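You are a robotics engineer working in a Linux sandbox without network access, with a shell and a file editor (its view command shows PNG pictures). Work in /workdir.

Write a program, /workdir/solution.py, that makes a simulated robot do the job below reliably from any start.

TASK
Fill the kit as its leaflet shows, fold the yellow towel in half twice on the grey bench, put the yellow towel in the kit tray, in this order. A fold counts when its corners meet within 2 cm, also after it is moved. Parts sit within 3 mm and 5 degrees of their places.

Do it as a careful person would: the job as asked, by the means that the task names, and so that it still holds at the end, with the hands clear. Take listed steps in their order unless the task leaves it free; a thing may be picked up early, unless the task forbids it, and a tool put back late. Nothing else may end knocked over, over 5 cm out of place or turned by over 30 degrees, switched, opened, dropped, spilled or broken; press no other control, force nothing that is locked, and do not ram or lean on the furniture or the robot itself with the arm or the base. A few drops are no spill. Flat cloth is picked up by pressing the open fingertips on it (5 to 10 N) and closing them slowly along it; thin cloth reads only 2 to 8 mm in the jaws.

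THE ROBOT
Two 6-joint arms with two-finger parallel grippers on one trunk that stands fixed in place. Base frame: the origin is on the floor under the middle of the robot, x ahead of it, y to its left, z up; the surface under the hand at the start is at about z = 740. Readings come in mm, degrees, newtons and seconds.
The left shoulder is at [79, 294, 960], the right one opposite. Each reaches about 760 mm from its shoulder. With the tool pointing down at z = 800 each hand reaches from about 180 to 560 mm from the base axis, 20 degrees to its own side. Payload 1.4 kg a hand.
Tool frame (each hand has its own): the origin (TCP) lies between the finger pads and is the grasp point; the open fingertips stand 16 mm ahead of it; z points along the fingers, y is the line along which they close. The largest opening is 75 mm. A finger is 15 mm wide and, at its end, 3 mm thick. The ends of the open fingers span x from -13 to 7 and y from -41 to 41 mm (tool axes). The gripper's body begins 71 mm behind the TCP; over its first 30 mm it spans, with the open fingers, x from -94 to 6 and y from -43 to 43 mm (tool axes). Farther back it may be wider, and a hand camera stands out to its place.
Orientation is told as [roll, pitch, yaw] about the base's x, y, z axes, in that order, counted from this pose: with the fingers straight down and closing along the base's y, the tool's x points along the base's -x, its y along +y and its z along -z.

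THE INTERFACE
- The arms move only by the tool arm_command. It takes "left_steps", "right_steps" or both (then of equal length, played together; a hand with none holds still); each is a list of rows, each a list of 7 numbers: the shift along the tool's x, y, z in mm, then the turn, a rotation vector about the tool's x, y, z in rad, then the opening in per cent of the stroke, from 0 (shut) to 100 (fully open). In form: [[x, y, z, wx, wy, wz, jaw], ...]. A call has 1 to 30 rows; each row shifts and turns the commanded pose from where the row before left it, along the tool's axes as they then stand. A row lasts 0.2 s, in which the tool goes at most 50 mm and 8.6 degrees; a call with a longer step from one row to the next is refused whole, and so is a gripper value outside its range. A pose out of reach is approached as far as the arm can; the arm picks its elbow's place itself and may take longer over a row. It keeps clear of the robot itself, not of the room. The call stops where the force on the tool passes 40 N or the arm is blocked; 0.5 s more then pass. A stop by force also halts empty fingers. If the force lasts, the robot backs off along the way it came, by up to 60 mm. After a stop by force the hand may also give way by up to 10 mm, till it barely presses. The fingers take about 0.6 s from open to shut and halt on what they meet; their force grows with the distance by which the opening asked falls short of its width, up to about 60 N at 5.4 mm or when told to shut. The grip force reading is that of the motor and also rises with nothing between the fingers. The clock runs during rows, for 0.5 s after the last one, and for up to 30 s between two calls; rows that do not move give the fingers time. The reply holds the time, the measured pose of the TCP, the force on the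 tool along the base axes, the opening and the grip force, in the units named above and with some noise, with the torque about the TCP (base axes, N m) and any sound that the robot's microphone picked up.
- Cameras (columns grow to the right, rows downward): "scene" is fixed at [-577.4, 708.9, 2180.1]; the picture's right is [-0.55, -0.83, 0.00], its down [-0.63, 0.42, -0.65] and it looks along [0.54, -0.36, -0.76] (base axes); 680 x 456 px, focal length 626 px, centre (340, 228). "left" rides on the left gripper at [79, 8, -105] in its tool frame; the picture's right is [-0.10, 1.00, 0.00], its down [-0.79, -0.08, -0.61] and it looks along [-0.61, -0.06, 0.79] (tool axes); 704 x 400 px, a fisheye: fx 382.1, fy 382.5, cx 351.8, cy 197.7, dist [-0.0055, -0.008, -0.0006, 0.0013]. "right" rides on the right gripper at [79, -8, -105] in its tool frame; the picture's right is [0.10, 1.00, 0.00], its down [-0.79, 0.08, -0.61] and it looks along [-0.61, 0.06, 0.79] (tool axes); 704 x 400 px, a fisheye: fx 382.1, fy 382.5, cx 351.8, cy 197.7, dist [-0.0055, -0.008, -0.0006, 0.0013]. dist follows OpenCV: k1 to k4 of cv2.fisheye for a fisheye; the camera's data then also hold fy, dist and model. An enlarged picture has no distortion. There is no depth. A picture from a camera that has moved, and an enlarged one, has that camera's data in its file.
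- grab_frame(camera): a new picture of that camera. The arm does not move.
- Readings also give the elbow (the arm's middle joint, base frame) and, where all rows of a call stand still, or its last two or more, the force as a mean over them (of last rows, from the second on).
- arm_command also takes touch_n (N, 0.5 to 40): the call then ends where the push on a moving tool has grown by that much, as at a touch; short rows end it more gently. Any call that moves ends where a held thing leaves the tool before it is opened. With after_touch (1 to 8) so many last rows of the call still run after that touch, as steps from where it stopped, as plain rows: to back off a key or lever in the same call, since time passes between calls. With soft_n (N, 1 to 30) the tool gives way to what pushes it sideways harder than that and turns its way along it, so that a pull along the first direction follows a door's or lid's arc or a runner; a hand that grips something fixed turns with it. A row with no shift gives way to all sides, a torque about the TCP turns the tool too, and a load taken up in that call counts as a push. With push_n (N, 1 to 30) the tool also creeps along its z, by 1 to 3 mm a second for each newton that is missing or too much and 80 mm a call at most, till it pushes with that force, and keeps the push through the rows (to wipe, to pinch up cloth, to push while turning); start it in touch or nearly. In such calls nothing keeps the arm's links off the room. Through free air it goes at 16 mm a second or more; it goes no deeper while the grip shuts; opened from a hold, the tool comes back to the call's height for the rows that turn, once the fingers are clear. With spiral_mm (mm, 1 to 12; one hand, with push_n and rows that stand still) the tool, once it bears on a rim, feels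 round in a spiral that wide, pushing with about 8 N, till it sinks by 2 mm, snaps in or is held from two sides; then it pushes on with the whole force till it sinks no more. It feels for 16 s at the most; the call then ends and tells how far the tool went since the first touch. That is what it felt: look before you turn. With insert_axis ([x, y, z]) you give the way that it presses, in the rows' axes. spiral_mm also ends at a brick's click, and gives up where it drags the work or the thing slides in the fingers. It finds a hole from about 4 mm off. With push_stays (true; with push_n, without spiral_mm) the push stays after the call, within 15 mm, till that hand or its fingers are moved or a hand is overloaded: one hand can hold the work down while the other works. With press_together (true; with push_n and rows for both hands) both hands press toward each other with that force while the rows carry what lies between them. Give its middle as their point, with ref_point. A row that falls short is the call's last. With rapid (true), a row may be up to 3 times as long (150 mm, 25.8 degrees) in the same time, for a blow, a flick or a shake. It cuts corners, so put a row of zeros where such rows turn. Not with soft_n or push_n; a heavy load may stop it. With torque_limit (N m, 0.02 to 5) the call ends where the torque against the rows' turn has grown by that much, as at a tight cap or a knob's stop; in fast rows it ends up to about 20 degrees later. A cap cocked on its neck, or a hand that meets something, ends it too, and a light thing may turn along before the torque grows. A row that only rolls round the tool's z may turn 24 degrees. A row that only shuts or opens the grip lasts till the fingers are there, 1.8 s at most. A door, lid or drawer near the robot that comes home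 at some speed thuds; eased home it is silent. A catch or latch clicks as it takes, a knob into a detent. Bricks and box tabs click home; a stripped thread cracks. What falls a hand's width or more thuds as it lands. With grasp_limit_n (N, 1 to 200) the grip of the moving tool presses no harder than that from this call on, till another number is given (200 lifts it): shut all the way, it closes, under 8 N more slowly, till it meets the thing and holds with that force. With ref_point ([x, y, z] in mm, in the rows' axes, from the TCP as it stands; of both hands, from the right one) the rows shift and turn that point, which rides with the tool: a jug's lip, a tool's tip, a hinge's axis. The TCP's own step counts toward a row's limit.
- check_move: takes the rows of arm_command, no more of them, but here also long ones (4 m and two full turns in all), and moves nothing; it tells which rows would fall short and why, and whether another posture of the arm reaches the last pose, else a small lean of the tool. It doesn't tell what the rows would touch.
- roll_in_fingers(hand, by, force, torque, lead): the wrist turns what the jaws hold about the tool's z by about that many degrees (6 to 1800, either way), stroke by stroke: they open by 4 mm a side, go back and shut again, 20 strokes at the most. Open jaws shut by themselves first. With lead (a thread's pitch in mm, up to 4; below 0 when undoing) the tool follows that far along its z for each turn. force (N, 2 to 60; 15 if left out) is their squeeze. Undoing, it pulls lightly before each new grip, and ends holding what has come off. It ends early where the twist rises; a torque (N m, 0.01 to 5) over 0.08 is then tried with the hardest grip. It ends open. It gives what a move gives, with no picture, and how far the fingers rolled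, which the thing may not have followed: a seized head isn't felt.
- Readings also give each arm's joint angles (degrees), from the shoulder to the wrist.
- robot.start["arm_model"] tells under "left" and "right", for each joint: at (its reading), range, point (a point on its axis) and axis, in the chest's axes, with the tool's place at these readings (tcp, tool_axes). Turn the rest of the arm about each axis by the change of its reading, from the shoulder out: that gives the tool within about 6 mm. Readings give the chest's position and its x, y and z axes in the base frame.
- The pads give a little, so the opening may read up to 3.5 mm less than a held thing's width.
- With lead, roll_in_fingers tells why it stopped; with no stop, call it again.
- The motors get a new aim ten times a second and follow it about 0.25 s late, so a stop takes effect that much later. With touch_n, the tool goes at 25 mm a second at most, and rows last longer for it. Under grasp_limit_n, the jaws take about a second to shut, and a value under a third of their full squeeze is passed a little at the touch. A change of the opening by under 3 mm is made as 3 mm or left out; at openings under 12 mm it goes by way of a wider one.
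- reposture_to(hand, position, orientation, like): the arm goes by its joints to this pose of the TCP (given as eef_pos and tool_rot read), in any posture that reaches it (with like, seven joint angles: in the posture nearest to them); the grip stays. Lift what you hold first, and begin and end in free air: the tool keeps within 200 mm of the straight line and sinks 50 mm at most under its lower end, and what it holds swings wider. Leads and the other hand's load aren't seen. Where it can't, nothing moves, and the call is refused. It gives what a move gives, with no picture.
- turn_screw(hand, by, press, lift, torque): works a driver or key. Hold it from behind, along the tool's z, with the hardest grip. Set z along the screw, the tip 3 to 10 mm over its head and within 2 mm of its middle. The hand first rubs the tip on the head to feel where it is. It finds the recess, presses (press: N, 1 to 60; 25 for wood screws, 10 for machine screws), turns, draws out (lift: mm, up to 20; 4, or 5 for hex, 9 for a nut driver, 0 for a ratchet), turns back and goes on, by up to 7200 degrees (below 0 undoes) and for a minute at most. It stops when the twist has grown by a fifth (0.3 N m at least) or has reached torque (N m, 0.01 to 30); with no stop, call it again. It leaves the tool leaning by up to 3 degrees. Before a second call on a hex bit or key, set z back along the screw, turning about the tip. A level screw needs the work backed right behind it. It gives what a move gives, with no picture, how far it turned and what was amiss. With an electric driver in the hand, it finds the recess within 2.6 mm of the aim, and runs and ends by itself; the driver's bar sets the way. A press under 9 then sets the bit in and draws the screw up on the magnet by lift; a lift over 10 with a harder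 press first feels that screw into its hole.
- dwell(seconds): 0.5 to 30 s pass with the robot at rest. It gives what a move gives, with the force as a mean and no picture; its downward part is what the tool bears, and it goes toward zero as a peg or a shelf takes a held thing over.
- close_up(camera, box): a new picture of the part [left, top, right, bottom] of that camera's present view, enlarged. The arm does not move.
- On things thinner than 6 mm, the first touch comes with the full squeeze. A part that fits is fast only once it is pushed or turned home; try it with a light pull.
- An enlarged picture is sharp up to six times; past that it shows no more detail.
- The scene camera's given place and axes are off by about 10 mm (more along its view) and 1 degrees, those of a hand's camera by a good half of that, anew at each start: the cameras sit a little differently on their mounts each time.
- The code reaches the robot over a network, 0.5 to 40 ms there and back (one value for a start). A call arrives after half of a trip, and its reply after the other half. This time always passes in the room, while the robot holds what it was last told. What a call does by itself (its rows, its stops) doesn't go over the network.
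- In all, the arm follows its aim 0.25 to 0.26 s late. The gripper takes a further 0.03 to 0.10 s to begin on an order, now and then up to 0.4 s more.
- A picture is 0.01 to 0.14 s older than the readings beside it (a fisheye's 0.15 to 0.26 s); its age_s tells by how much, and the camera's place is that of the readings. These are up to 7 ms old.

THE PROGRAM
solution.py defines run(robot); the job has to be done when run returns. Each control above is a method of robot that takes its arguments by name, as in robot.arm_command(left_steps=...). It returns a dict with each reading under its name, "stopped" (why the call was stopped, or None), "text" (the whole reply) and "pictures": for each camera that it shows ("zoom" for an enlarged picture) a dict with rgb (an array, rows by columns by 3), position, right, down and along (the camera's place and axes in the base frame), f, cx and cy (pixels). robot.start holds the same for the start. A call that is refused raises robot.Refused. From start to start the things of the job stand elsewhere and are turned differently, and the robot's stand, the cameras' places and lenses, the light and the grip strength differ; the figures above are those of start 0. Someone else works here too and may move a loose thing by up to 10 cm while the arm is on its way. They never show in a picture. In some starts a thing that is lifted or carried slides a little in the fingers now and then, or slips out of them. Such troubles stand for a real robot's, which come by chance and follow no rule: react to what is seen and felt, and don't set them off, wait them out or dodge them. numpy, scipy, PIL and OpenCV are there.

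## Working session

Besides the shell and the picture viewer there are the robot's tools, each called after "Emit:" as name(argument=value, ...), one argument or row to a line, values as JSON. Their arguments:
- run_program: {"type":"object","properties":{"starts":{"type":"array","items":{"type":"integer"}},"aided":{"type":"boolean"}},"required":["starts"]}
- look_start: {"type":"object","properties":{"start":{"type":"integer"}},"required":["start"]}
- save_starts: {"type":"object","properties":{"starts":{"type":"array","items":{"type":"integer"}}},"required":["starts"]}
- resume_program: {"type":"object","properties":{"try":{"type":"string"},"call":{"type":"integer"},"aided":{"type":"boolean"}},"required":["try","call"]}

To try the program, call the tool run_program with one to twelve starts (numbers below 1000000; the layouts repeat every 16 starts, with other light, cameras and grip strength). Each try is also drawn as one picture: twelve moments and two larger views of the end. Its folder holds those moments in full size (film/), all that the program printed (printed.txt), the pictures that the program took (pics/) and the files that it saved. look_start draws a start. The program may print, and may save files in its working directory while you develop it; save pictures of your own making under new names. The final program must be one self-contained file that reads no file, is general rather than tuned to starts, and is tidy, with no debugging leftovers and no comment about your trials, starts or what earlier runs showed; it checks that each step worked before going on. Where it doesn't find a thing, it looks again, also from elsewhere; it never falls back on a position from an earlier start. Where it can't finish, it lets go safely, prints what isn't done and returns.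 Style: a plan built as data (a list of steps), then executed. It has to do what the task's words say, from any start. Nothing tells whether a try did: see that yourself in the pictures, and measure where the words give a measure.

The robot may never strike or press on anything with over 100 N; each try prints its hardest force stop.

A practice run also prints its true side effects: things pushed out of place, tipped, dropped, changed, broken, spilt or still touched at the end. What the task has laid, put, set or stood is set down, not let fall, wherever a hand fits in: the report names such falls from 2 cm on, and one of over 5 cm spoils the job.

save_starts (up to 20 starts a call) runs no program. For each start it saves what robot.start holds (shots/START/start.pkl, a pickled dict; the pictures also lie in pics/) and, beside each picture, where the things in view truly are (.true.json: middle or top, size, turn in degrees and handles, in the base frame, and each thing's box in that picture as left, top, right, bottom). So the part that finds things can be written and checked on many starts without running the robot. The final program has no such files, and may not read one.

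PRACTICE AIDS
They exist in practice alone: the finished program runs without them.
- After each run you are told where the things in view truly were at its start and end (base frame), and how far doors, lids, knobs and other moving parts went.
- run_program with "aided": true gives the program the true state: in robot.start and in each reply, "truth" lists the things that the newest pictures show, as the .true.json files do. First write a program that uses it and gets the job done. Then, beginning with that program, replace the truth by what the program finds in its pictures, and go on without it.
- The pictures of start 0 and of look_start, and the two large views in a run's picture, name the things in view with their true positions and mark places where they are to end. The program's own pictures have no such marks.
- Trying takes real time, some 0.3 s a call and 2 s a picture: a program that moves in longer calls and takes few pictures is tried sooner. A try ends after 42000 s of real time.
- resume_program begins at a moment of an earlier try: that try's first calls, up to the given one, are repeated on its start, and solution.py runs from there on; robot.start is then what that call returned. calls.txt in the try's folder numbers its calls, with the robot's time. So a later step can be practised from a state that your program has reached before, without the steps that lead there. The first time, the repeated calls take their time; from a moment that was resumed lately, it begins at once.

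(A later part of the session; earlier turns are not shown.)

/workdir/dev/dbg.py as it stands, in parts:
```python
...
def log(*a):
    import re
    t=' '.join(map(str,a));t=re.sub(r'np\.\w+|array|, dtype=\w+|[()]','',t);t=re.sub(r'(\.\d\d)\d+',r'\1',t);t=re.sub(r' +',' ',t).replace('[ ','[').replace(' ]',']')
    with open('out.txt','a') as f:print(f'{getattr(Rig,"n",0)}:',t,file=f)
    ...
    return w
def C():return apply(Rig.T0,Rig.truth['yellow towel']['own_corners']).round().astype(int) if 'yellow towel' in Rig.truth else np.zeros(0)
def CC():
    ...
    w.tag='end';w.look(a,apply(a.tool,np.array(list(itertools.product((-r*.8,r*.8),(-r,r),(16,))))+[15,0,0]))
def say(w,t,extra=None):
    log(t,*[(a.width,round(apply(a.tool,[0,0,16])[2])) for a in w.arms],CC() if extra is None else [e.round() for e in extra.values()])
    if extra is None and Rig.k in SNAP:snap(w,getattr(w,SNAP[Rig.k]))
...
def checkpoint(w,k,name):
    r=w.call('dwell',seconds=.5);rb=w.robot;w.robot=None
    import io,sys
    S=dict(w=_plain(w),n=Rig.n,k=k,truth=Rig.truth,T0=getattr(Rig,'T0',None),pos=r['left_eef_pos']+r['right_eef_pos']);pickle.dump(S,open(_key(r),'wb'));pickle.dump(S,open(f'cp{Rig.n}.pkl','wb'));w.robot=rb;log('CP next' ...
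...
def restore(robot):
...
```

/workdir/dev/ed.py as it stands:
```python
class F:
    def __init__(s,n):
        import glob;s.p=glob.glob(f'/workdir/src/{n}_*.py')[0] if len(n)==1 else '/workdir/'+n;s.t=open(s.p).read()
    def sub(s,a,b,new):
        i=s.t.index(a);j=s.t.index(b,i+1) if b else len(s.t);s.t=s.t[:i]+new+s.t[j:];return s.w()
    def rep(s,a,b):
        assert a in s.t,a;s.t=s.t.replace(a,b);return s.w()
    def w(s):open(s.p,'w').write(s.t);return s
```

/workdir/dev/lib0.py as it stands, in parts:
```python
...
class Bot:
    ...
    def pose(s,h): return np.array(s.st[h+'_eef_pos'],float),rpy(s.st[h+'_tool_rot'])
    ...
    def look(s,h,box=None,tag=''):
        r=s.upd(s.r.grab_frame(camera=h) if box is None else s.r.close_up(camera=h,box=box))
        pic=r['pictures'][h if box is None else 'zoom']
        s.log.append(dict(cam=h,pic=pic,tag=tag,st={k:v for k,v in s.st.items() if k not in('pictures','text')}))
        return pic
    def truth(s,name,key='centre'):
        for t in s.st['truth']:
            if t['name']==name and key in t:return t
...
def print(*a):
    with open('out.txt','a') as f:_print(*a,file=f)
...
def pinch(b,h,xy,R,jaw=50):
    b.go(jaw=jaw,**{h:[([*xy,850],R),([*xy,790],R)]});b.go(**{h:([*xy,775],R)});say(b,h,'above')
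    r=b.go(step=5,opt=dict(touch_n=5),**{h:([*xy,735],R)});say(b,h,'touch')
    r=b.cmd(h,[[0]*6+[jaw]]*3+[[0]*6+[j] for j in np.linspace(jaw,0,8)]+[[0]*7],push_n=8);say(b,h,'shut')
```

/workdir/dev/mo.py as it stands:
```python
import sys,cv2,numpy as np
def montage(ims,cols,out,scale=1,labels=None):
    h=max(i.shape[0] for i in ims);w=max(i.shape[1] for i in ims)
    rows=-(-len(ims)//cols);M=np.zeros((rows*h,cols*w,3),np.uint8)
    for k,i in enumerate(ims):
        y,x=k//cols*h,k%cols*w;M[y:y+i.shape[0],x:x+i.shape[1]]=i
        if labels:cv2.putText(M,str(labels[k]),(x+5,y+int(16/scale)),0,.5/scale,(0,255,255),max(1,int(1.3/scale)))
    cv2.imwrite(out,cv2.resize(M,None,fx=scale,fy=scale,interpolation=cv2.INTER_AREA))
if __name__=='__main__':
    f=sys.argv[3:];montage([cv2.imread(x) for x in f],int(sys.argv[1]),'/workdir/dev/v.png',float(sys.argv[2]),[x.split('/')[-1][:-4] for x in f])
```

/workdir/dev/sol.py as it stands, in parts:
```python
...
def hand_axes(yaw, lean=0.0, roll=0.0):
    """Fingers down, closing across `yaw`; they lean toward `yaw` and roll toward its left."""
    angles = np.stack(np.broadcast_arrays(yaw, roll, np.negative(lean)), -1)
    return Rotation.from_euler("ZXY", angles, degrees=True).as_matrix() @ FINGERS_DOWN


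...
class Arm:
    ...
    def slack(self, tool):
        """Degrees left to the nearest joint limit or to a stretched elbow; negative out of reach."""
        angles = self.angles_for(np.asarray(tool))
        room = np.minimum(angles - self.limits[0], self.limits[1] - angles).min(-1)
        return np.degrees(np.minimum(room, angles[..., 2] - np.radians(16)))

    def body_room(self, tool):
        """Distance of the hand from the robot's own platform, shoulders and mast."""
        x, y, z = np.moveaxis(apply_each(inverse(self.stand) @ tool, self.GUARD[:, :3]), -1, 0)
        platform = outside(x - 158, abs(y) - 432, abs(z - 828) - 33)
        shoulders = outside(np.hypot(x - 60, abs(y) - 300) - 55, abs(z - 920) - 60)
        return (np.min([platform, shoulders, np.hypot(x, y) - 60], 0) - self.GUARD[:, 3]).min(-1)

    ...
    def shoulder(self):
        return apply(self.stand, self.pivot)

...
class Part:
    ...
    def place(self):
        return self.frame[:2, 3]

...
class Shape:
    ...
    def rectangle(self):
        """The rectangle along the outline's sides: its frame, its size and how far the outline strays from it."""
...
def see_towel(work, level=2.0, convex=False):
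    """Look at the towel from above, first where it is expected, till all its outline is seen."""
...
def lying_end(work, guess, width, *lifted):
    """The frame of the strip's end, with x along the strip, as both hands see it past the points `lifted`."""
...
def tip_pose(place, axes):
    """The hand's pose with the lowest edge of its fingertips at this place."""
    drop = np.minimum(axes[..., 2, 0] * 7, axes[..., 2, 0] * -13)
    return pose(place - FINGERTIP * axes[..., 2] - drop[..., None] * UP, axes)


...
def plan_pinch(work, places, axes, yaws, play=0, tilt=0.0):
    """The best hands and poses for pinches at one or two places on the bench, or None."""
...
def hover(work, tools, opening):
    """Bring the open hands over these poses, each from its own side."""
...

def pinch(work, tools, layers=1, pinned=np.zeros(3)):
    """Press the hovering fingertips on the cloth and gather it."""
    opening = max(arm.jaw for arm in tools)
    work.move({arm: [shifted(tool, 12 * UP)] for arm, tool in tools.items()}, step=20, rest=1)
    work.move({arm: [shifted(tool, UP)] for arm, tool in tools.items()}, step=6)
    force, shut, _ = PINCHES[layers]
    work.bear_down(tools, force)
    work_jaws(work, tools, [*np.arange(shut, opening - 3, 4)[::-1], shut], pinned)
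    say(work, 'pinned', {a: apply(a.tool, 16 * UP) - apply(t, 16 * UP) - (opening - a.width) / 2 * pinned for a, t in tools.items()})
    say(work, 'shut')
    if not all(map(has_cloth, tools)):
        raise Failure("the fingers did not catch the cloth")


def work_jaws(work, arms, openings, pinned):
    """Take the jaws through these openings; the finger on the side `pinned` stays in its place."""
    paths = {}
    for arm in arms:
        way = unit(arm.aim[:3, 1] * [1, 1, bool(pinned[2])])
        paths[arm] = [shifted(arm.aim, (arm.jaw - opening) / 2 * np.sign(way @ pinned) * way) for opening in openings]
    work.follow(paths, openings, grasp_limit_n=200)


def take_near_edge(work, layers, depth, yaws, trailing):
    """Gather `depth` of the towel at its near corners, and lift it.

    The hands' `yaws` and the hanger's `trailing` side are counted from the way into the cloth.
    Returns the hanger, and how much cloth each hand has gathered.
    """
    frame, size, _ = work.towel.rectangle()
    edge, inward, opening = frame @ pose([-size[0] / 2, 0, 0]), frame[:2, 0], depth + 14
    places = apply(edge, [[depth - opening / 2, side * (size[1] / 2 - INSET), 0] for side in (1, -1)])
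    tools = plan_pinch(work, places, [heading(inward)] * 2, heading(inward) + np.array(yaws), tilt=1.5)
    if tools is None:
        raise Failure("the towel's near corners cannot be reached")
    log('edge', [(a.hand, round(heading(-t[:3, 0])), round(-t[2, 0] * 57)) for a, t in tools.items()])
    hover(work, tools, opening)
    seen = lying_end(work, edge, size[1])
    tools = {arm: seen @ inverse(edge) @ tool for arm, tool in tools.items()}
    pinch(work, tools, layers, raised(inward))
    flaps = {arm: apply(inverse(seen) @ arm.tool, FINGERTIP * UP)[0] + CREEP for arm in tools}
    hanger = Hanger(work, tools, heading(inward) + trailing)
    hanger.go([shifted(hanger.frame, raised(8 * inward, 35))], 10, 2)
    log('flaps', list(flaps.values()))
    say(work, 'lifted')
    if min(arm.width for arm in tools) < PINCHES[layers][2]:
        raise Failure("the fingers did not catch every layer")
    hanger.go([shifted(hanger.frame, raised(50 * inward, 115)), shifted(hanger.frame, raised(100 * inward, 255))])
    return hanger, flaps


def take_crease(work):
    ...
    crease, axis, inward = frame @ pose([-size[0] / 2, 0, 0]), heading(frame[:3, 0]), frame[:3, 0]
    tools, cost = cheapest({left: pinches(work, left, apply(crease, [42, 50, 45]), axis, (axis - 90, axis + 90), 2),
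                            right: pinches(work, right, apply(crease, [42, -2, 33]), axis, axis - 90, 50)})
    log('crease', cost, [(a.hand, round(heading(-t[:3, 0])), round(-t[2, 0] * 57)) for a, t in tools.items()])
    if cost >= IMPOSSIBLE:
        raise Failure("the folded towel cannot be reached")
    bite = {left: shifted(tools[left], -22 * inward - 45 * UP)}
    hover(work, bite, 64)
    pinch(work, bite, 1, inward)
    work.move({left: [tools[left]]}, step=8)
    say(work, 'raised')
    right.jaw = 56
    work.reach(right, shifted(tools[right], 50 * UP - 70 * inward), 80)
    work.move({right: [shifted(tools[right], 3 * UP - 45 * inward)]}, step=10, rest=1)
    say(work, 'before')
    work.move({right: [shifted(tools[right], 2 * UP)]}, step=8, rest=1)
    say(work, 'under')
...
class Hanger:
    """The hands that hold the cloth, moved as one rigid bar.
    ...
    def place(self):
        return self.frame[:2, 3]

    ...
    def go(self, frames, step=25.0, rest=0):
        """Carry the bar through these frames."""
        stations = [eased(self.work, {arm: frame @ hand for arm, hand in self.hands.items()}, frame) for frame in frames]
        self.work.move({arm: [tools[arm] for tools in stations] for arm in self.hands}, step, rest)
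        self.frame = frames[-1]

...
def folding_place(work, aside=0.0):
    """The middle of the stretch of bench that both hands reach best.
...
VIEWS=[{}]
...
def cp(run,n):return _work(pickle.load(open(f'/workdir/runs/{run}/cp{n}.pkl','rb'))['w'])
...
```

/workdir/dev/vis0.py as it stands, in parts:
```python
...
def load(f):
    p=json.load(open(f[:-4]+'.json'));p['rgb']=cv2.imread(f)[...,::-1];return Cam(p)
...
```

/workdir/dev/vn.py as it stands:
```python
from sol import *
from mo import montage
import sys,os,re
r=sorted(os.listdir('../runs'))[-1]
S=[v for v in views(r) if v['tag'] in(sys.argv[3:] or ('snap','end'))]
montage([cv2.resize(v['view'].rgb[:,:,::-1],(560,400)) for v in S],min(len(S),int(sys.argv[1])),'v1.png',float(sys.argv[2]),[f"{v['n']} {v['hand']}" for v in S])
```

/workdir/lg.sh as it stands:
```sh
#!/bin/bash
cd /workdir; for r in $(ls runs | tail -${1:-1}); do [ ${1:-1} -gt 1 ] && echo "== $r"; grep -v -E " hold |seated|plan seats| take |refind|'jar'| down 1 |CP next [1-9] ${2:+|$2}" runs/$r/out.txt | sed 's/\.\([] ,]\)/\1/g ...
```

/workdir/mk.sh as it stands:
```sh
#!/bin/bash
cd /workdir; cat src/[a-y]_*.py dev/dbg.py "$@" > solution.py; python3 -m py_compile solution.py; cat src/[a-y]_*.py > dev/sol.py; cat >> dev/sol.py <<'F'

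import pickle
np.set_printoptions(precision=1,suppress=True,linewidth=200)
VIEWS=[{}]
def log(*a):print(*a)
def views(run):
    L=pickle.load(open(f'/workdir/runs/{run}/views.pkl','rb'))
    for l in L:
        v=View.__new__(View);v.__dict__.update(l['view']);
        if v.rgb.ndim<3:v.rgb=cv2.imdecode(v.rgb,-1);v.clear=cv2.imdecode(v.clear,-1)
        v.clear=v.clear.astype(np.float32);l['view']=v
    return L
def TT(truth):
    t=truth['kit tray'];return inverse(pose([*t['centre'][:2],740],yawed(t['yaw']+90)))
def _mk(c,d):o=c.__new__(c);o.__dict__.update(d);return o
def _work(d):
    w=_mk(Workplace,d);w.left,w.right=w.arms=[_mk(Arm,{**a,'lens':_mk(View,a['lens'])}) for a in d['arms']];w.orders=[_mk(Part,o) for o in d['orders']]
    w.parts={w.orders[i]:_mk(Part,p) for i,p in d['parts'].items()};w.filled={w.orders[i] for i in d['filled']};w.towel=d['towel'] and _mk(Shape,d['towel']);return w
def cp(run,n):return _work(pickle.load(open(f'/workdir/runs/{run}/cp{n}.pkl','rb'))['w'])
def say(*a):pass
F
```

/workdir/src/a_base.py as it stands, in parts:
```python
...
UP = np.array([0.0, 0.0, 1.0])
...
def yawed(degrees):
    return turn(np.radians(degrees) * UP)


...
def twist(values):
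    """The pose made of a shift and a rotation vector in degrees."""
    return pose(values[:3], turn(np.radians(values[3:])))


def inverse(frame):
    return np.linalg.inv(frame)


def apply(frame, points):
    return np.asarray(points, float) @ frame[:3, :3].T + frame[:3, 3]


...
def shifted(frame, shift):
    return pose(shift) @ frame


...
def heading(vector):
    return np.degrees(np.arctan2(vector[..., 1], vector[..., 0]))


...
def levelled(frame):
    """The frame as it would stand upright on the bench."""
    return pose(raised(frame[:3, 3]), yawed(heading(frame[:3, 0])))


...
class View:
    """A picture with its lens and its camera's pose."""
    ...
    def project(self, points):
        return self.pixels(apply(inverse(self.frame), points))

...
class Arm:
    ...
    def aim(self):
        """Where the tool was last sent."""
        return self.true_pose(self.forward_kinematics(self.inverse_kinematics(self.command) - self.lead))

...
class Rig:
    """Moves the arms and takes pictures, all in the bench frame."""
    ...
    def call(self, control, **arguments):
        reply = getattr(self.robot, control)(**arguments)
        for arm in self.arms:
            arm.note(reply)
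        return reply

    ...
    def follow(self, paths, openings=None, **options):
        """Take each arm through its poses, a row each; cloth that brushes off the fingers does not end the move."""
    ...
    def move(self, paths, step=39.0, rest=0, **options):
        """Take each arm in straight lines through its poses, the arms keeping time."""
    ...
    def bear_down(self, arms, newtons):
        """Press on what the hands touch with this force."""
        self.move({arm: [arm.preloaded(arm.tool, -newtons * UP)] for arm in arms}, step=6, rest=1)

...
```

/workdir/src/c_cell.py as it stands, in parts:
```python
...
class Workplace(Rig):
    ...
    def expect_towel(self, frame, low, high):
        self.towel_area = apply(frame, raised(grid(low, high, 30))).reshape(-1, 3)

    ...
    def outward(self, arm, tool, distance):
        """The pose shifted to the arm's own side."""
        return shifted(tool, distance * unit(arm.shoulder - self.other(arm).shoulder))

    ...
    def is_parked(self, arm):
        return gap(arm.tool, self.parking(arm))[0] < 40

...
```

View /workdir/dev/v.png

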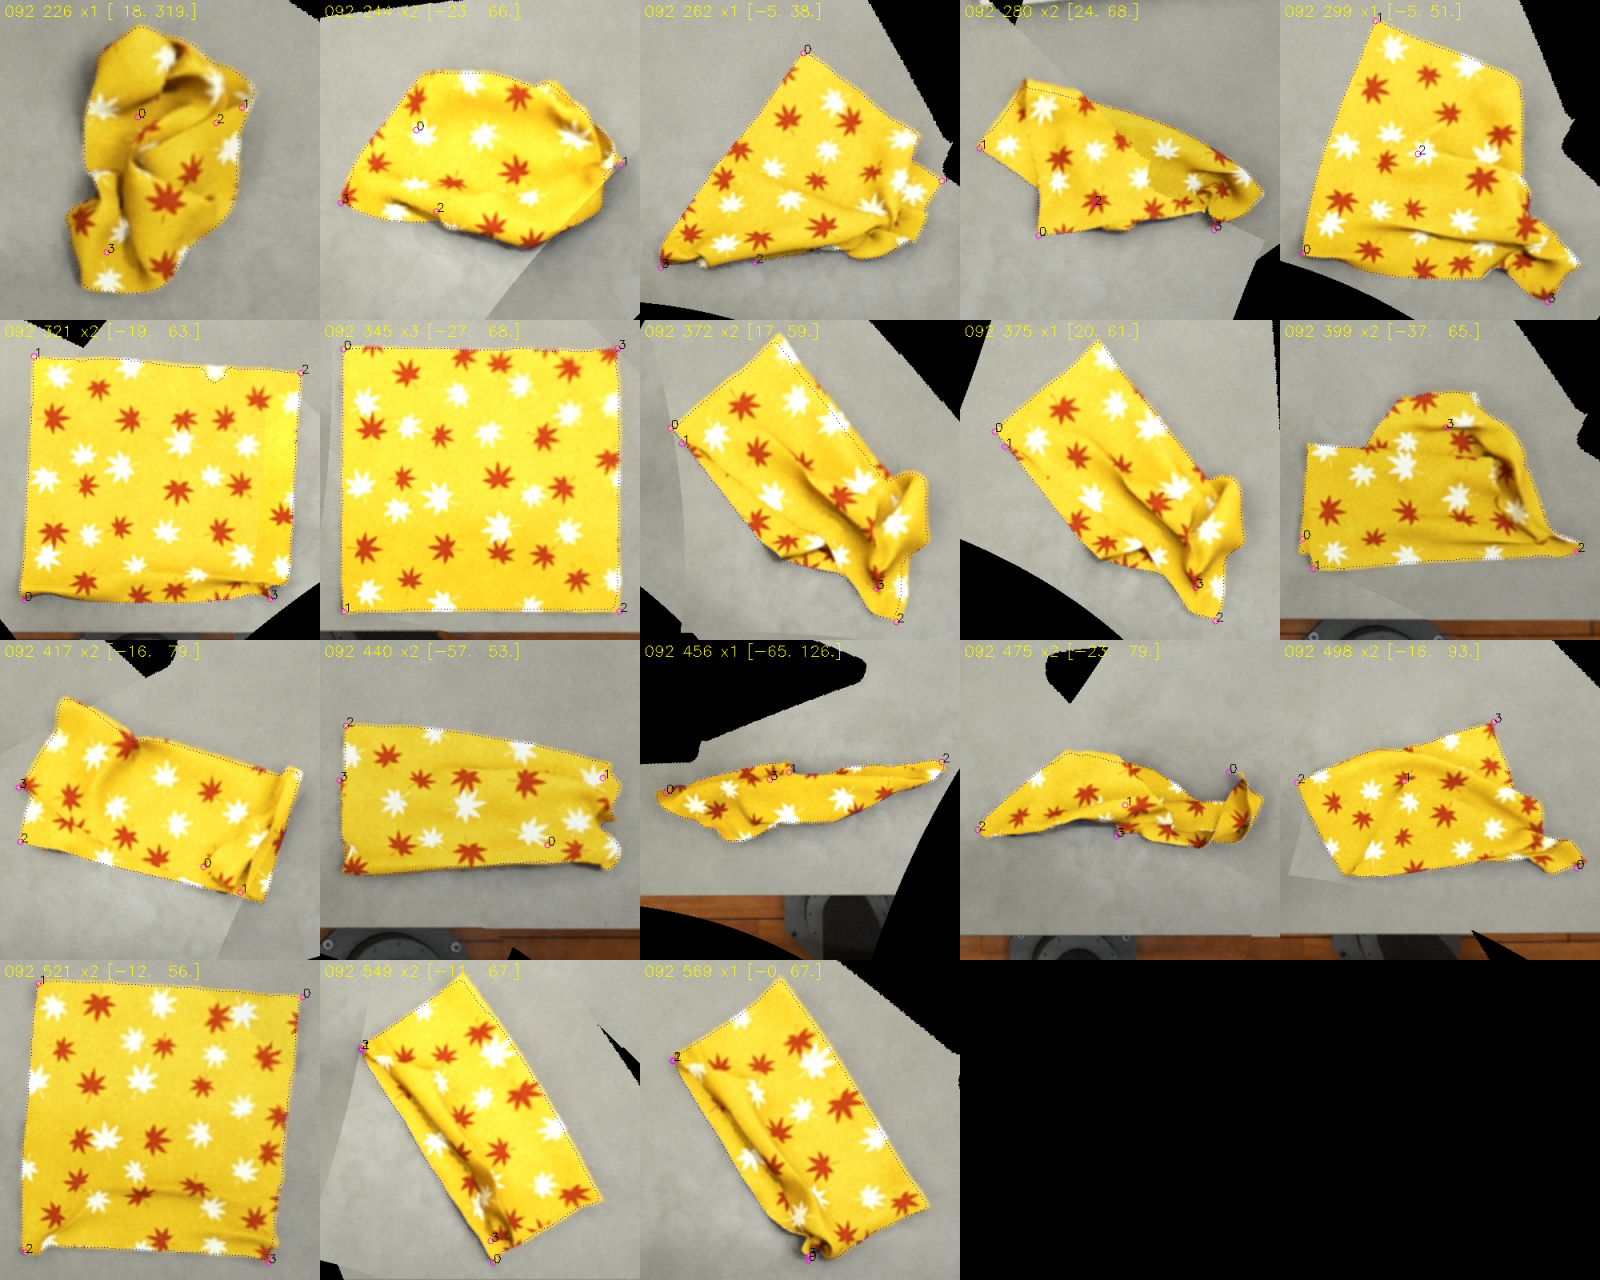

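```bash
cd /workdir; for r in 052_start12 053_start12 054_start12 055_start12 056_start12 070_start7 071_start7 072_start7 073_start7; do echo "== $r"; grep -v -E " hold |seated|plan seats| take |refind|'jar'| down 1 |CP next|pair" runs/$r/out.txt | tail -14 | sed 's/\.\([] ,]\)/\1/g' | cut -c1-150; done
```

```text
== 052_start12
248: fold [320 170.5] [[30.9 50.1 0]
 [28.6 156.6 0]] ['right', -89, 30, 'left', -89, 12]
253: pressed 56.1, 4 55.9, 4 [[-2 , -1 , -2.3], [-0.9, -1 , 2.1]]
255: STOP stopped in row 5 left hand: the held thing left the tool; the commanded pose is now the measured one
256: shut 2.0, 6 3.6, 8 [[170, 173, 3], [-101, 181, 15], [-123, 171, 1], [177, 169, 1]]
258: hung 2.0, 172 3.4, 172 [[144, 292, 31], [111, 298, 30], [106, 246, 1], [153, 141, 1]]
262: laid 22.1, 114 22.4, 115 [[78, 307, 1], [40, 291, 1], [108, 247, 1], [138, 161, 1]]
265: shape 0.32 [175.6 194.5] 31.05 [[-63, 146], 106, [75, 94], 101, [137, 161], 95, [108, 248], 132, [78, 304], 110, [-71, 308], 87]
285: pressed 50.0, 4 49.6, 3 [[1.6, -1.2, 0.9], [-0.8, 0.2, 1.8]]
288: shut 2.2, 6 3.1, 7 [[78, 310, 1], [39, 293, 1], [110, 252, 1], [140, 166, 1]]
290: hung 2.2, 174 3.1, 171 [[165, 98, 41], [127, 91, 34], [105, 14, 6], [134, -34, 6]]
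294: laid 22.3, 119 21.9, 122 [[135, 85, 6], [61, 85, 6], [103, 34, 9], [135, -37, 6]]
298: end 22.3, 373 21.9, 209 [[135, 85, 6], [61, 85, 6], [103, 34, 9], [135, -37, 6]]
299: real time 747
== 053_start12
332: STOP stopped in row 1 left hand: the held thing left the tool; the commanded pose is now the measured one
333: T [80, 156] 0 op 75 F 24 un 12 n 10 lean 0 [-1.6 -0.4] -> 14.5 7.1 2.9
337: [[153 222 3]
 [-103 207 10]
 [-136 201 1]
 [153 218 1]]
345: T [30, 172] 90 op 56 F 7 un 20 n 6 lean 0 [3 2.6] -> 18.5 2.4 2.4
356: T [-70, 172] 90 op 56 F 14 un 0 n 10 lean 0 [2.3 1.8] -> 4.2 4.2 4.2
367: T [120, 160] 90 op 75 F 10 un 12 n 10 lean 9 [2.5 1.8] -> 11.1 3.7 3.7
371: [[153 226 5]
 [-113 212 10]
 [-148 204 5]
 [141 238 1]]
375: real time 1032
== 054_start12
248: cost 11.79 [[0.1, -2.5, -56.9], [-0.1, 2.5, -56.9]]
255: tips [[[202.7, -0.3],
 [163.8, 1.4]], [[41.6, 1.4],
 [2.6, -0.2]]]
256: tips [[[179.2, 1.6],
 [167.6, 2]], [[42.5, 1.1],
 [29.9, 0.5]]]
259: STOP stopped in row 7 left hand: the held thing left the tool; the commanded pose is now the measured one
260: shut 1.7, 15 2.0, 4 [[182, 184, 5], [-126, 185, 14], [-133, 179, 1], [182, 183, 1]]
264: hung 1.7, 194 2.0, 182 [[191, 275, 70], [94, 315, 58], [78, 153, 1], [136, 140, 20]]
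267: REACH ['left hand o: row 4 row 4: the arm would meet the other arm; short by 11.0 mm and 1.0 degrees', 'right hand n: row 4 row 4: the arm would 
268: laid 21.8, 124 21.9, 118 [[78, 281, 1], [33, 302, 1], [63, 143, 1], [94, 114, 10]]
271: shape 0.33 [160 223.2] 36.24 [[-83, 138], 121, [43, 60], 100, [96, 111], 116, [76, 279], 101, [24, 302], 150, [-82, 289], 102]
272: real time 103
== 055_start12
256: REACH ['left hand o: row 25 row 25: the arm would meet the other arm; short by 3.0 mm and 1.0 degrees']
256: RESYNC 57.11, 6.50
257: REACH ['left hand o: row 2 row 2: the arm would meet the other arm; short by 16.0 mm and 4.0 degrees']
257: RESYNC 56.20, 6.40
258: REACH ['left hand o: row 4 row 4: the arm would meet the other arm; short by 5.0 mm and 1.0 degrees']
258: RESYNC 99.89, 0.84
260: REACH ['right hand n: row 1 row 1: the arm would meet the other arm; short by 14.0 mm and 1.0 degrees']
260: 0, 8 22.1, 154 2.0, 2 [[175, 173, 4], [-118, 171, 15], [-132, 168, 1], [181, 175, 1]]
262: REACH ['right hand n: row 1 row 1: the arm would meet the other arm; short by 13.0 mm and 1.0 degrees']
262: 0, 30 22.1, 154 2.0, 2 [[175, 173, 4], [-118, 171, 15], [-132, 168, 1], [181, 175, 1]]
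264: -25, 30 22.1, 154 2.0, 5 [[165, 152, 5], [-120, 155, 15], [-134, 152, 1], [172, 153, 1]]
266: -50, 30 22.1, 154 2.0, 7 [[160, 133, 5], [-119, 132, 15], [-135, 129, 1], [170, 134, 1]]
268: -80, 50 22.1, 154 2.0, 25 [[146, 111, 5], [-106, 109, 16], [-124, 108, 1], [158, 113, 1]]
270: real time 122
== 056_start12
254: 0.5 45 1.5 12 6.5 5.6 [[152, 220, 1], [-103, 221, 10], [-112, 211, 1], [161, 212, 1]]
263: 0.2 45 1.5 8 3.2 3.2 [[174, 223, 2], [-105, 222, 54], [-109, 225, 44], [177, 211, 1]]
272: 0.8 52 1.5 12 3.9 3.7 [[165, 217, 48], [-103, 262, 1], [-117, 246, 1], [174, 208, 37]]
281: 0.35 62 1 12 4.9 4.9 [[182, 237, 3], [-65, 255, 20], [-82, 257, 25], [179, 225, 1]]
290: 0.65 45 3 16 3.6 3.4 [[172, 266, 28], [-90, 297, 1], [-107, 284, 1], [168, 261, 16]]
299: 0.5 52 1.5 8 9.9 9.5 [[178, 294, 1], [-80, 320, 1], [-97, 308, 1], [182, 280, 1]]
302: [[192, 292, 3], [-93, 321, 1], [-103, 306, 1], [191, 280, 1]]
303: real time 291
== 070_start7
262: pinned 4.2, 0 15.5, 1 [[-3, -7, -5], [-13, -1, 0]]
262: shut 4.2, 0 15.5, 1 [[50,-9,1],[-189,-73,6],[-86,193,3],[26,250,3]]
265: taut 261.90 244.23
266: hung 2.3, 314 2.5, 315 [[211,-71,315],[232,-6,38],[166,213,39],[197,205,323]]
270: laid 22.3, 107 21.6, 105 [[-122,-76,2],[126,35,3],[120,222,3],[-193,214,6]]
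276: shape 0.82 [-32 90] 2 [314 264] 27 [312 262 313 261] ['114/1', '92/2', '93/5', '95/4'] [[-122,-76,2],[126,35,3],[120,222,3],[-193,214,6]]
279: REACH ['right hand n: row 7 row 7: the arm would meet the other arm; short by 31.0 mm and 6.0 degrees']
279: RESYNC 166.21, 30.33
280: REACH ['right hand n: row 2 row 2: the arm would meet the other arm; short by 33.0 mm and 6.0 degrees']
280: RESYNC 166.18, 30.33
281: REACH ['right hand n: row 1 row 1: the arm would meet the other arm; short by 17.0 mm and 3.0 degrees']
281: RESYNC 166.18, 30.33
281: FAIL spread the towel the right hand did not get where it was sent
282: real time 857
== 071_start7
444: shut 8.8, -1 2.3, 1 [[-184,215,45],[-111,-65,3],[48,-94,4],[61,204,1]]
446: taut 285.96 272.40
447: hung 9.0, 311 2.3, 313 [[176,244,25],[181,-63,13],[195,-77,312],[194,223,314]]
451: laid 21.8, 109 22.3, 104 [[132,249,10],[152,-62,2],[-169,-83,13],[-181,224,22]]
458: shape 1.0 [-18 82] 4 [331 313] 11 [319 302 320 314] ['96/2', '101/0', '91/1', '100/2'] [[132,249,10],[152,-62,2],[-169,-83,13],[-181,224,22]]
459: fold ['right', [-145 , 71.3], 5, 15, 'left', [106.6, 92.2], 5, 27]
462: REACH ['left hand o: row 7 row 7: the arm would meet the other arm; short by 5.0 mm and 0.0 degrees']
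463: REACH ['left hand o: row 1 row 1: the arm would meet the other arm; short by 7.0 mm and 0.0 degrees']
464: REACH ['left hand o: row 1 row 1: the arm would meet the other arm; short by 13.0 mm and 2.0 degrees', 'right hand n: row 1 row 1: the arm would 
465: pinned 0.0, 44 0.0, 51 [[0, 0, 49], [-6, 4, 41]]
465: shut 0.0, 44 0.0, 51 [[132,249,10],[152,-62,2],[-169,-83,13],[-181,224,22]]
465: FAIL fold the towel once the fingers did not catch the cloth
466: REACH ['right hand n: row 1 row 1: the arm would meet the other arm; short by 16.0 mm and 1.0 degrees']
467: real time 1608
== 072_start7
609: pinned 2.9, 3 4.8, 1 [[6, -3, 3], [6, 4, 1]]
609: shut 2.9, 3 4.8, 1 [[-48,229,4],[-100,-75,23],[25,-80,1],[3,219,1]]
611: taut 276.52 258.88
612: hung 2.9, 312 4.4, 313 [[210,224,225],[231,-73,286],[184,-83,149],[178,215,165]]
616: laid 21.8, 107 22.3, 108 [[-53,224,5],[-103,-78,21],[21,-83,1],[-4,217,1]]
622: shape 0.6 [-73 75] -2 [198 310] 18 [207 317 166 306] ['89/4', '91/2', '113/1', '94/0'] [[-53,224,5],[-103,-78,21],[21,-83,1],[-4,217,1]]
629: STOP stopped in row 8 right hand: the held thing left the tool; the commanded pose is now the measured one
630: pinned 2.9, 3 3.8, 1 [[5, -4, 3], [-1, 0, 1]]
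630: shut 2.9, 3 3.8, 1 [[-65,225,6],[-118,-75,21],[11,-85,1],[-10,216,1]]
632: taut 276.83 259.45
633: hung 2.9, 310 2.5, 310 [[216,226,238],[235,-73,265],[201,-57,114],[183,199,166]]
637: laid 21.8, 107 21.6, 109 [[-63,228,4],[-92,-77,21],[53,-60,1],[-12,229,1]]
638: FAIL spread the towel the towel does not lie flat yet
639: real time 2083
== 073_start7
463: shape 1.0 [-18 82] 4 [330 313] 12 [315 302 317 315] ['100/1', '109/-3', '90/3', '100/2'] [[132,249,10],[152,-62,2],[-169,-83,13],[-181,224,22]]
471: pinned 2.9, 1 4.6, -1 [[-4, 2, -1], [-4, 0, 1]]
471: shut 2.9, 1 4.6, -1 [[98,252,9],[127,-61,2],[-137,-89,9],[-157,222,22]]
471: pinched [4.6, 2.9] [[-124,-162,9],[-138,152,2],[127,167,9],[132,-144,22]]
472: up [2.3, 2.7] [[-5,-169,62],[-21,136,35],[14,166,44],[25,-140,36]]
475: 0 [2.3, 2.7] [[-6,-170,63],[-13,137,35],[16,166,44],[23,-142,38]]
477: 1 [2.3, 2.7] [[-6,-170,63],[-13,138,35],[15,166,44],[27,-141,38]]
478: turned [2.3, 2.7] [[-6,-168,67],[-10,141,39],[7,166,44],[21,-143,36]]
480: 0 [2.3, 2.7] [[-5,-167,67],[-17,140,39],[0,167,43],[23,-142,36]]
482: 1 [2.3, 2.7] [[-5,-167,67],[-17,140,39],[0,167,43],[22,-141,36]]
483: hung 2.7, 169 2.3, 170 [[74,277,58],[-189,117,36],[-219,116,40],[38,289,27]]
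487: laid 21.8, 109 22.5, 105 [[132,201,1],[-165,95,1],[-188,68,6],[79,227,22]]
487: laid [22.5, 21.8] [[94,-177,-15],[149,133,-25],[139,167,-18],[146,-144,-3]]
487: real time 146
```

```bash
cd /workdir; grep -E "CP next 1[01]|shape" runs/092_start0/out.txt | head -18 | sed 's/\.\([] ,]\)/\1/g' | cut -c1-150; ls dev/cp | wc -l; cd dev; python - <<'E'
from sol import *
for s,n in ((0,346),):
    w=cp(f'092_start{s}',n);print(w.left.shoulder,w.right.shoulder,w.leaflet[0][:2,3],w.leaflet[1],w.tray[:2,3],np.degrees(w.left.limits),w.left.links,w.left.wrist,w.towel_size)
    a=w.left
    for z in (0,150,320):
      for lean in (-40,-20,0,20,40,60,80):
        xs=np.arange(100,760,10);T=tip_pose(np.c_[a.shoulder[0]+xs,0*xs+a.shoulder[1]-160,0*xs+z],hand_axes(0,lean+0*xs))
        ok=(a.slack(T)>2)&(a.body_room(T)>8);print(z,lean,xs[ok][[0,-1]] if ok.any() else None,end=' | ')
      print()
E
```

```text
223: CP next 10 make_room t 390.2 664
226: shape 0.29 [12 320] -8 [240 143] 38 [[58,340,1],[67,243,8],[53,267,49],[-68,369,1]]
240: CP next 10 mark t 436.9 840
244: shape 0.42 [-17 63] -11 [178 281] 40 [[12,138,1],[-28,-93,7],[-80,115,30],[-70,223,4]]
259: CP next 10 mark t 489.0 1052
262: shape 0.51 [-56 27] 53 [232 287] 85 [[127,34,1],[-30,-136,1],[-130,93,1],[-136,209,1]]
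276: CP next 10 mark t 538.2 1190
280: shape 0.43 [7 68] -16 [156 336] 55 [[-76,176,1],[40,255,3],[-35,103,4],[-69,-57,1]]
296: CP next 10 mark t 593.6 1422
299: shape 0.64 [-27 32] -21 [278 313] 91 [[-115,214,1],[160,127,1],[2,77,1],[-173,-76,1]]
315: CP next 10 mark t 645.6 1582
321: shape 0.95 [-23 62] -3 [297 332] 24 [28, 3, 2, 1] [[-169,233,3],[136,221,1],[115,-113,1],[-167,-74,28]]
337: CP next 10 mark t 718.8 1800
345: shape 1.02 [-26 69] 0 [313 332] 5 [6, 4, 3, 1] [[131,233,6],[-185,233,10],[-185,-99,1],[132,-97,3]]
346: CP next 11 spread_towel t 742.0 1837
372: shape 0.42 [14 58] 39 [282 152] 41 [[76,205,1],[59,193,3],[-142,-49,1],[-104,-26,3]]
373: CP next 10 check_fold t 810.4 2011
375: shape 0.43 [17 58] 39 [283 157] 45 [[76,205,1],[59,193,3],[-142,-49,1],[-104,-26,3]]
331
[-388.6  304.9  218.8] [-384.7 -295.9  218.9] [253.1  39.7] 216.0 [   4.8 -299.8] [[-148.  -178.   -11.8  -74.2  -88.  -118. ]
 [ 173.    28.   161.2  101.8   88.   118. ]] [ 20.  264.  252.1  74. ] [ -44.     0.  -166.3] [332.4 313.1]
0 -40 [100 260] | 0 -20 [100 370] | 0 0 [130 450] | 0 20 [260 550] | 0 40 [290 630] | 0 60 [280 700] | 0 80 [490 730] | 
150 -40 [100 140] | 150 -20 [100 270] | 150 0 [100 410] | 150 20 [100 510] | 150 40 [100 600] | 150 60 [100 690] | 150 80 [280 750] | 
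320 -40 None | 320 -20 None | 320 0 None | 320 20 [180 350] | 320 40 [140 500] | 320 60 [150 620] | 320 80 [170 710] | 
```

```bash
cd /workdir; cp -r src src_bite; cd dev; python - <<'E'
from ed import F
h=F('h')
h.rep('def pinch(work, tools, layers=1, pinned=np.zeros(3)):','def pinch(work, tools, layers=1, anchor=None):')
h.sub('    work_jaws(work, tools, [*np.arange(shut',"    say(work, 'shut')",'''    work_jaws(work, tools, [*np.arange(shut, opening - 3, 4)[::-1], shut], anchor)
''')
h.sub('def work_jaws','def take_near_edge','''def work_jaws(work, arms, openings, anchor=None):
    """Take the jaws through these openings; the finger nearer to the point `anchor` stays in its place."""
    paths = {}
    for arm in arms:
        way = arm.aim[:3, 1] * [1, 1, abs(arm.aim[2, 1]) > 0.4]
        way *= 0 if anchor is None else np.sign(way @ (anchor - arm.aim[:3, 3]))
        paths[arm] = [shifted(arm.aim, (arm.jaw - opening) / 2 * way) for opening in openings]
    work.follow(paths, openings, grasp_limit_n=200)


''')
h.rep('pinch(work, bite, 1, inward)','pinch(work, bite, 1, frame[:3, 3])')
d=F('dev/dbg.py')
d.rep('def say(w,t,extra=None):','''def peek(w,p=None,r=200):
    S=View(pickle.load(open(SCENE,'rb'))['pictures']['scene'])
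    p=np.mean([apply(a.tool,[0,0,16]) for a in w.arms if not w.is_parked(a)],0) if p is None else p
    c=S.project(apply(inverse(w.right.stand),p));h=r*626/1800
    pic=w.call('close_up',camera='scene',box=[int(c[0]-1.4*h),int(c[1]-h),int(c[0]+1.4*h),int(c[1]+h)])['pictures']['zoom']
    v=View(pic);d=dict(v.__dict__);d['clear']=v.clear>0;VIEWS.append(dict(view=d,n=Rig.n,hand='scene',truth=dict(Rig.truth),T0=Rig.T0,tag='snap'))
SCENE='/workdir/shots/0/start.pkl'
def full(w,*arms):
    for a in arms:w.tag='snap';w.look(a)
def say(w,t,extra=None):''')
E
cat > n1.py <<'E'
def rel(f):return str(apply(inverse(f),apply(Rig.T0,Rig.truth['yellow towel']['own_corners'])).round().astype(int).tolist()).replace(', ',',')
def fold1(work):
    frame, size, _ = work.towel.rectangle()
    hem = frame @ pose([size[0] / 2, 0, 0], yawed(180))
    yaw = heading(frame[:3, 0])
    places = apply(hem, [[13, side * (size[1] / 2 - 37), 0] for side in (-1, 1)])
    tools = plan_pinch(work, places, [yaw + 90] * 2, [yaw] * 2)
    log('edge', [(a.hand, round(heading(-t[:3, 0])), round(-t[2, 0] * 57)) for a, t in tools.items()])
    hover(work, tools, 50)
    seen = lying_end(work, hem, size[1]);log(rel(seen))
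    tools = {arm: seen @ inverse(hem) @ tool for arm, tool in tools.items()}
    pinch(work, tools, 1, seen[:3, 3]);full(work,*tools)
    log([apply(inverse(seen)@a.tool,16*UP) for a in tools],rel(seen))
    hanger = Hanger(work, tools, yaw + 180)
    grip = inverse(seen) @ hanger.frame
    hang = size[0] - grip[0, 3]
    end = pose([work.right.shoulder[0] + 480, folding_place(work)[1], 0], yawed(180))
    hanger.go([hanger.frame @ twist([x, 0, z, 0, t, 0]) for x, z, t in ((8, 35, 25), (40, 115, 55), (50, 255, 60))])
    hanger.go([end @ twist([-60, 0, hang + 25, 0, 65, 0])], rest=5)
    say(work,'hung');log(rel(levelled(hanger.frame)));peek(work,hanger.frame[:3,3]-130*UP,260)
    stations = (-52, hang + 11, 65), (60, hang - 24, 65), (100, hang - 52, 65), (160, hang - 132, 60), (100, 100, 40), (45, 25, 5)
    hanger.go([end @ twist([x, 0, z, 0, t, 0]) for x, z, t in stations], 20, 2)
    say(work, 'over');peek(work)
    end = lying_end(work, end, size[1]);log(rel(end))
    hanger.go([shifted(end @ grip, z * UP) for z in (12, 4)], 8, 1)
    work.bear_down(tools, 4)
    log([apply(inverse(end)@a.tool,16*UP) for a in tools],rel(end))
    work_jaws(work, tools, np.arange(6, 55, 4), end[:3, 3])
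    log([apply(inverse(end)@a.tool,16*UP) for a in tools],rel(end))
    work.move({a: [shifted(a.tool, 60 * UP)] for a in tools}, step=12,rest=1);full(work,*tools)
    log(rel(end))
    work.move({a: [work.outward(a,shifted(a.tool, 50 * UP),60)] for a in tools})
    work.expect_towel(end, [-30, -190], [200, 190])
    see_towel(work,4)
E
cat > n2.py <<'E'
@guarded
def run(robot):
    w,k=restore(robot);Rig.k=0
    fold1(w);checkpoint(w,13,'fold1')
E
cd ..; ls shots/0; ./mk.sh dev/n1.py dev/n2.py
```

```text
pics
start.pkl
```

Emit:
resume_program(
  try="092_start0",
  call=346,
  aided=true,
)

```text
start 0: the program ran to its end; ended at 799 s after 30 calls; force stops 0; side effects: none; picture: runs/093_start0/film.png
truly, at the start (base frame, mm): red plum stamp middle [372.0, -189.0, 760.0], turned 6.0 degrees; blue wave stamp middle [398.0, -303.0, 760.0], turned 167.0 degrees; green pine stamp middle [606.0, -168.0, 760.0], turned 37.0 degrees; purple iris stamp middle [316.0, -292.0, 760.0], turned 147.0 degrees; red ink jar middle [464.0, -340.0, 760.0], turned 137.0 degrees; blue ink jar middle [444.0, -231.0, 760.0], turned 59.0 degrees; green ink jar middle [509.0, -223.0, 760.0], turned 87.0 degrees; yellow towel middle [476.0, 320.0, 761.0], its own corners [[503.0, 335.0, 741.0], [512.0, 238.0, 748.0], [498.0, 262.0, 789.0], [377.0, 364.0, 741.0]], 28% lying open; grey bench top [585.0, 180.0, 740.0], turned 90.0 degrees; kit tray top [499.0, -5.0, 745.0], turned 90.0 degrees; kit tray middle [445.0, -5.0, 753.0], turned -90.0 degrees
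truly, at the end (base frame, mm): red plum stamp middle [316.0, -224.0, 765.0], turned -91.0 degrees; blue wave stamp middle [315.0, -276.0, 765.0], turned -91.0 degrees; green pine stamp middle [314.0, -328.0, 765.0], turned -91.0 degrees; purple iris stamp middle [312.0, -380.0, 765.0], turned -91.0 degrees; red ink jar middle [367.0, -239.0, 765.0], turned -121.0 degrees; blue ink jar middle [366.0, -303.0, 765.0], turned 56.0 degrees; green ink jar middle [363.0, -367.0, 765.0], turned 115.0 degrees; yellow towel middle [440.0, 55.0, 743.0], its own corners [[510.0, 214.0, 743.0], [511.0, 229.0, 741.0], [523.0, -107.0, 741.0], [513.0, -98.0, 743.0]], 51% lying open; grey bench top [585.0, 180.0, 740.0], turned 90.0 degrees; kit tray top [504.0, -306.0, 745.0], turned 89.0 degrees; kit tray middle [450.0, -305.0, 753.0], turned -91.0 degrees
```

```bash
cd /workdir; ./lg.sh 1; cd dev; python vn.py 3 0.9
```

```text
346: edge ['left', 0, 12, 'right', 0, 18]
352: lying end [-1.1 -0.6 -0.1] 17241 0.44 0.00 [133.1 234.8 0]
352: [[2,-164,6],[318,-162,10],[316,170,1],[-1,166,3]]
356: shut 2.5, 2 2.5, 2 [[130,197,1],[-180,235,10],[-179,-101,1],[130,-59,1]]
358: [[15.7, -113.3, 2], [18.4, 109.4, 2.2]] [[3,-128,1],[313,-164,10],[310,172,1],[1,128,1]]
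360: hung 2.5, 319 2.4, 322 [[175,169,323],[117,217,29],[124,-115,26],[175,-66,328]]
360: [[-20,-119,323],[38,-167,29],[31,165,26],[-20,116,328]]
362: over 2.5, 24 2.4, 27 [[64,168,9],[68,218,1],[77,-115,1],[66,-67,11]]
365: lying end [20 -2 1.8] 6118 0.57 0.01 [69.9 218.1 0]
365: [[8,-116,9],[2,-166,1],[4,167,1],[13,119,11]]
367: [[17.3, -112.6, 3.7], [22.4, 108.4, 4.9]] [[3,-125,2],[2,-167,1],[2,164,1],[7,126,2]]
368: [[15.6, -130, 4.6], [21.7, 128.1, 5]] [[1,-164,2],[2,-183,1],[2,156,1],[9,145,5]]
371: [[5,-167,3],[3,-182,1],[2,154,1],[12,145,3]]
375: shape 0.5 [-8 60] 2 [154 336] 3 [3, 4, 1, 3] [[65,219,3],[66,234,1],[78,-102,1],[68,-93,3]]
376: CP next 13 fold1 t 798.5 834
376: real time 834
```

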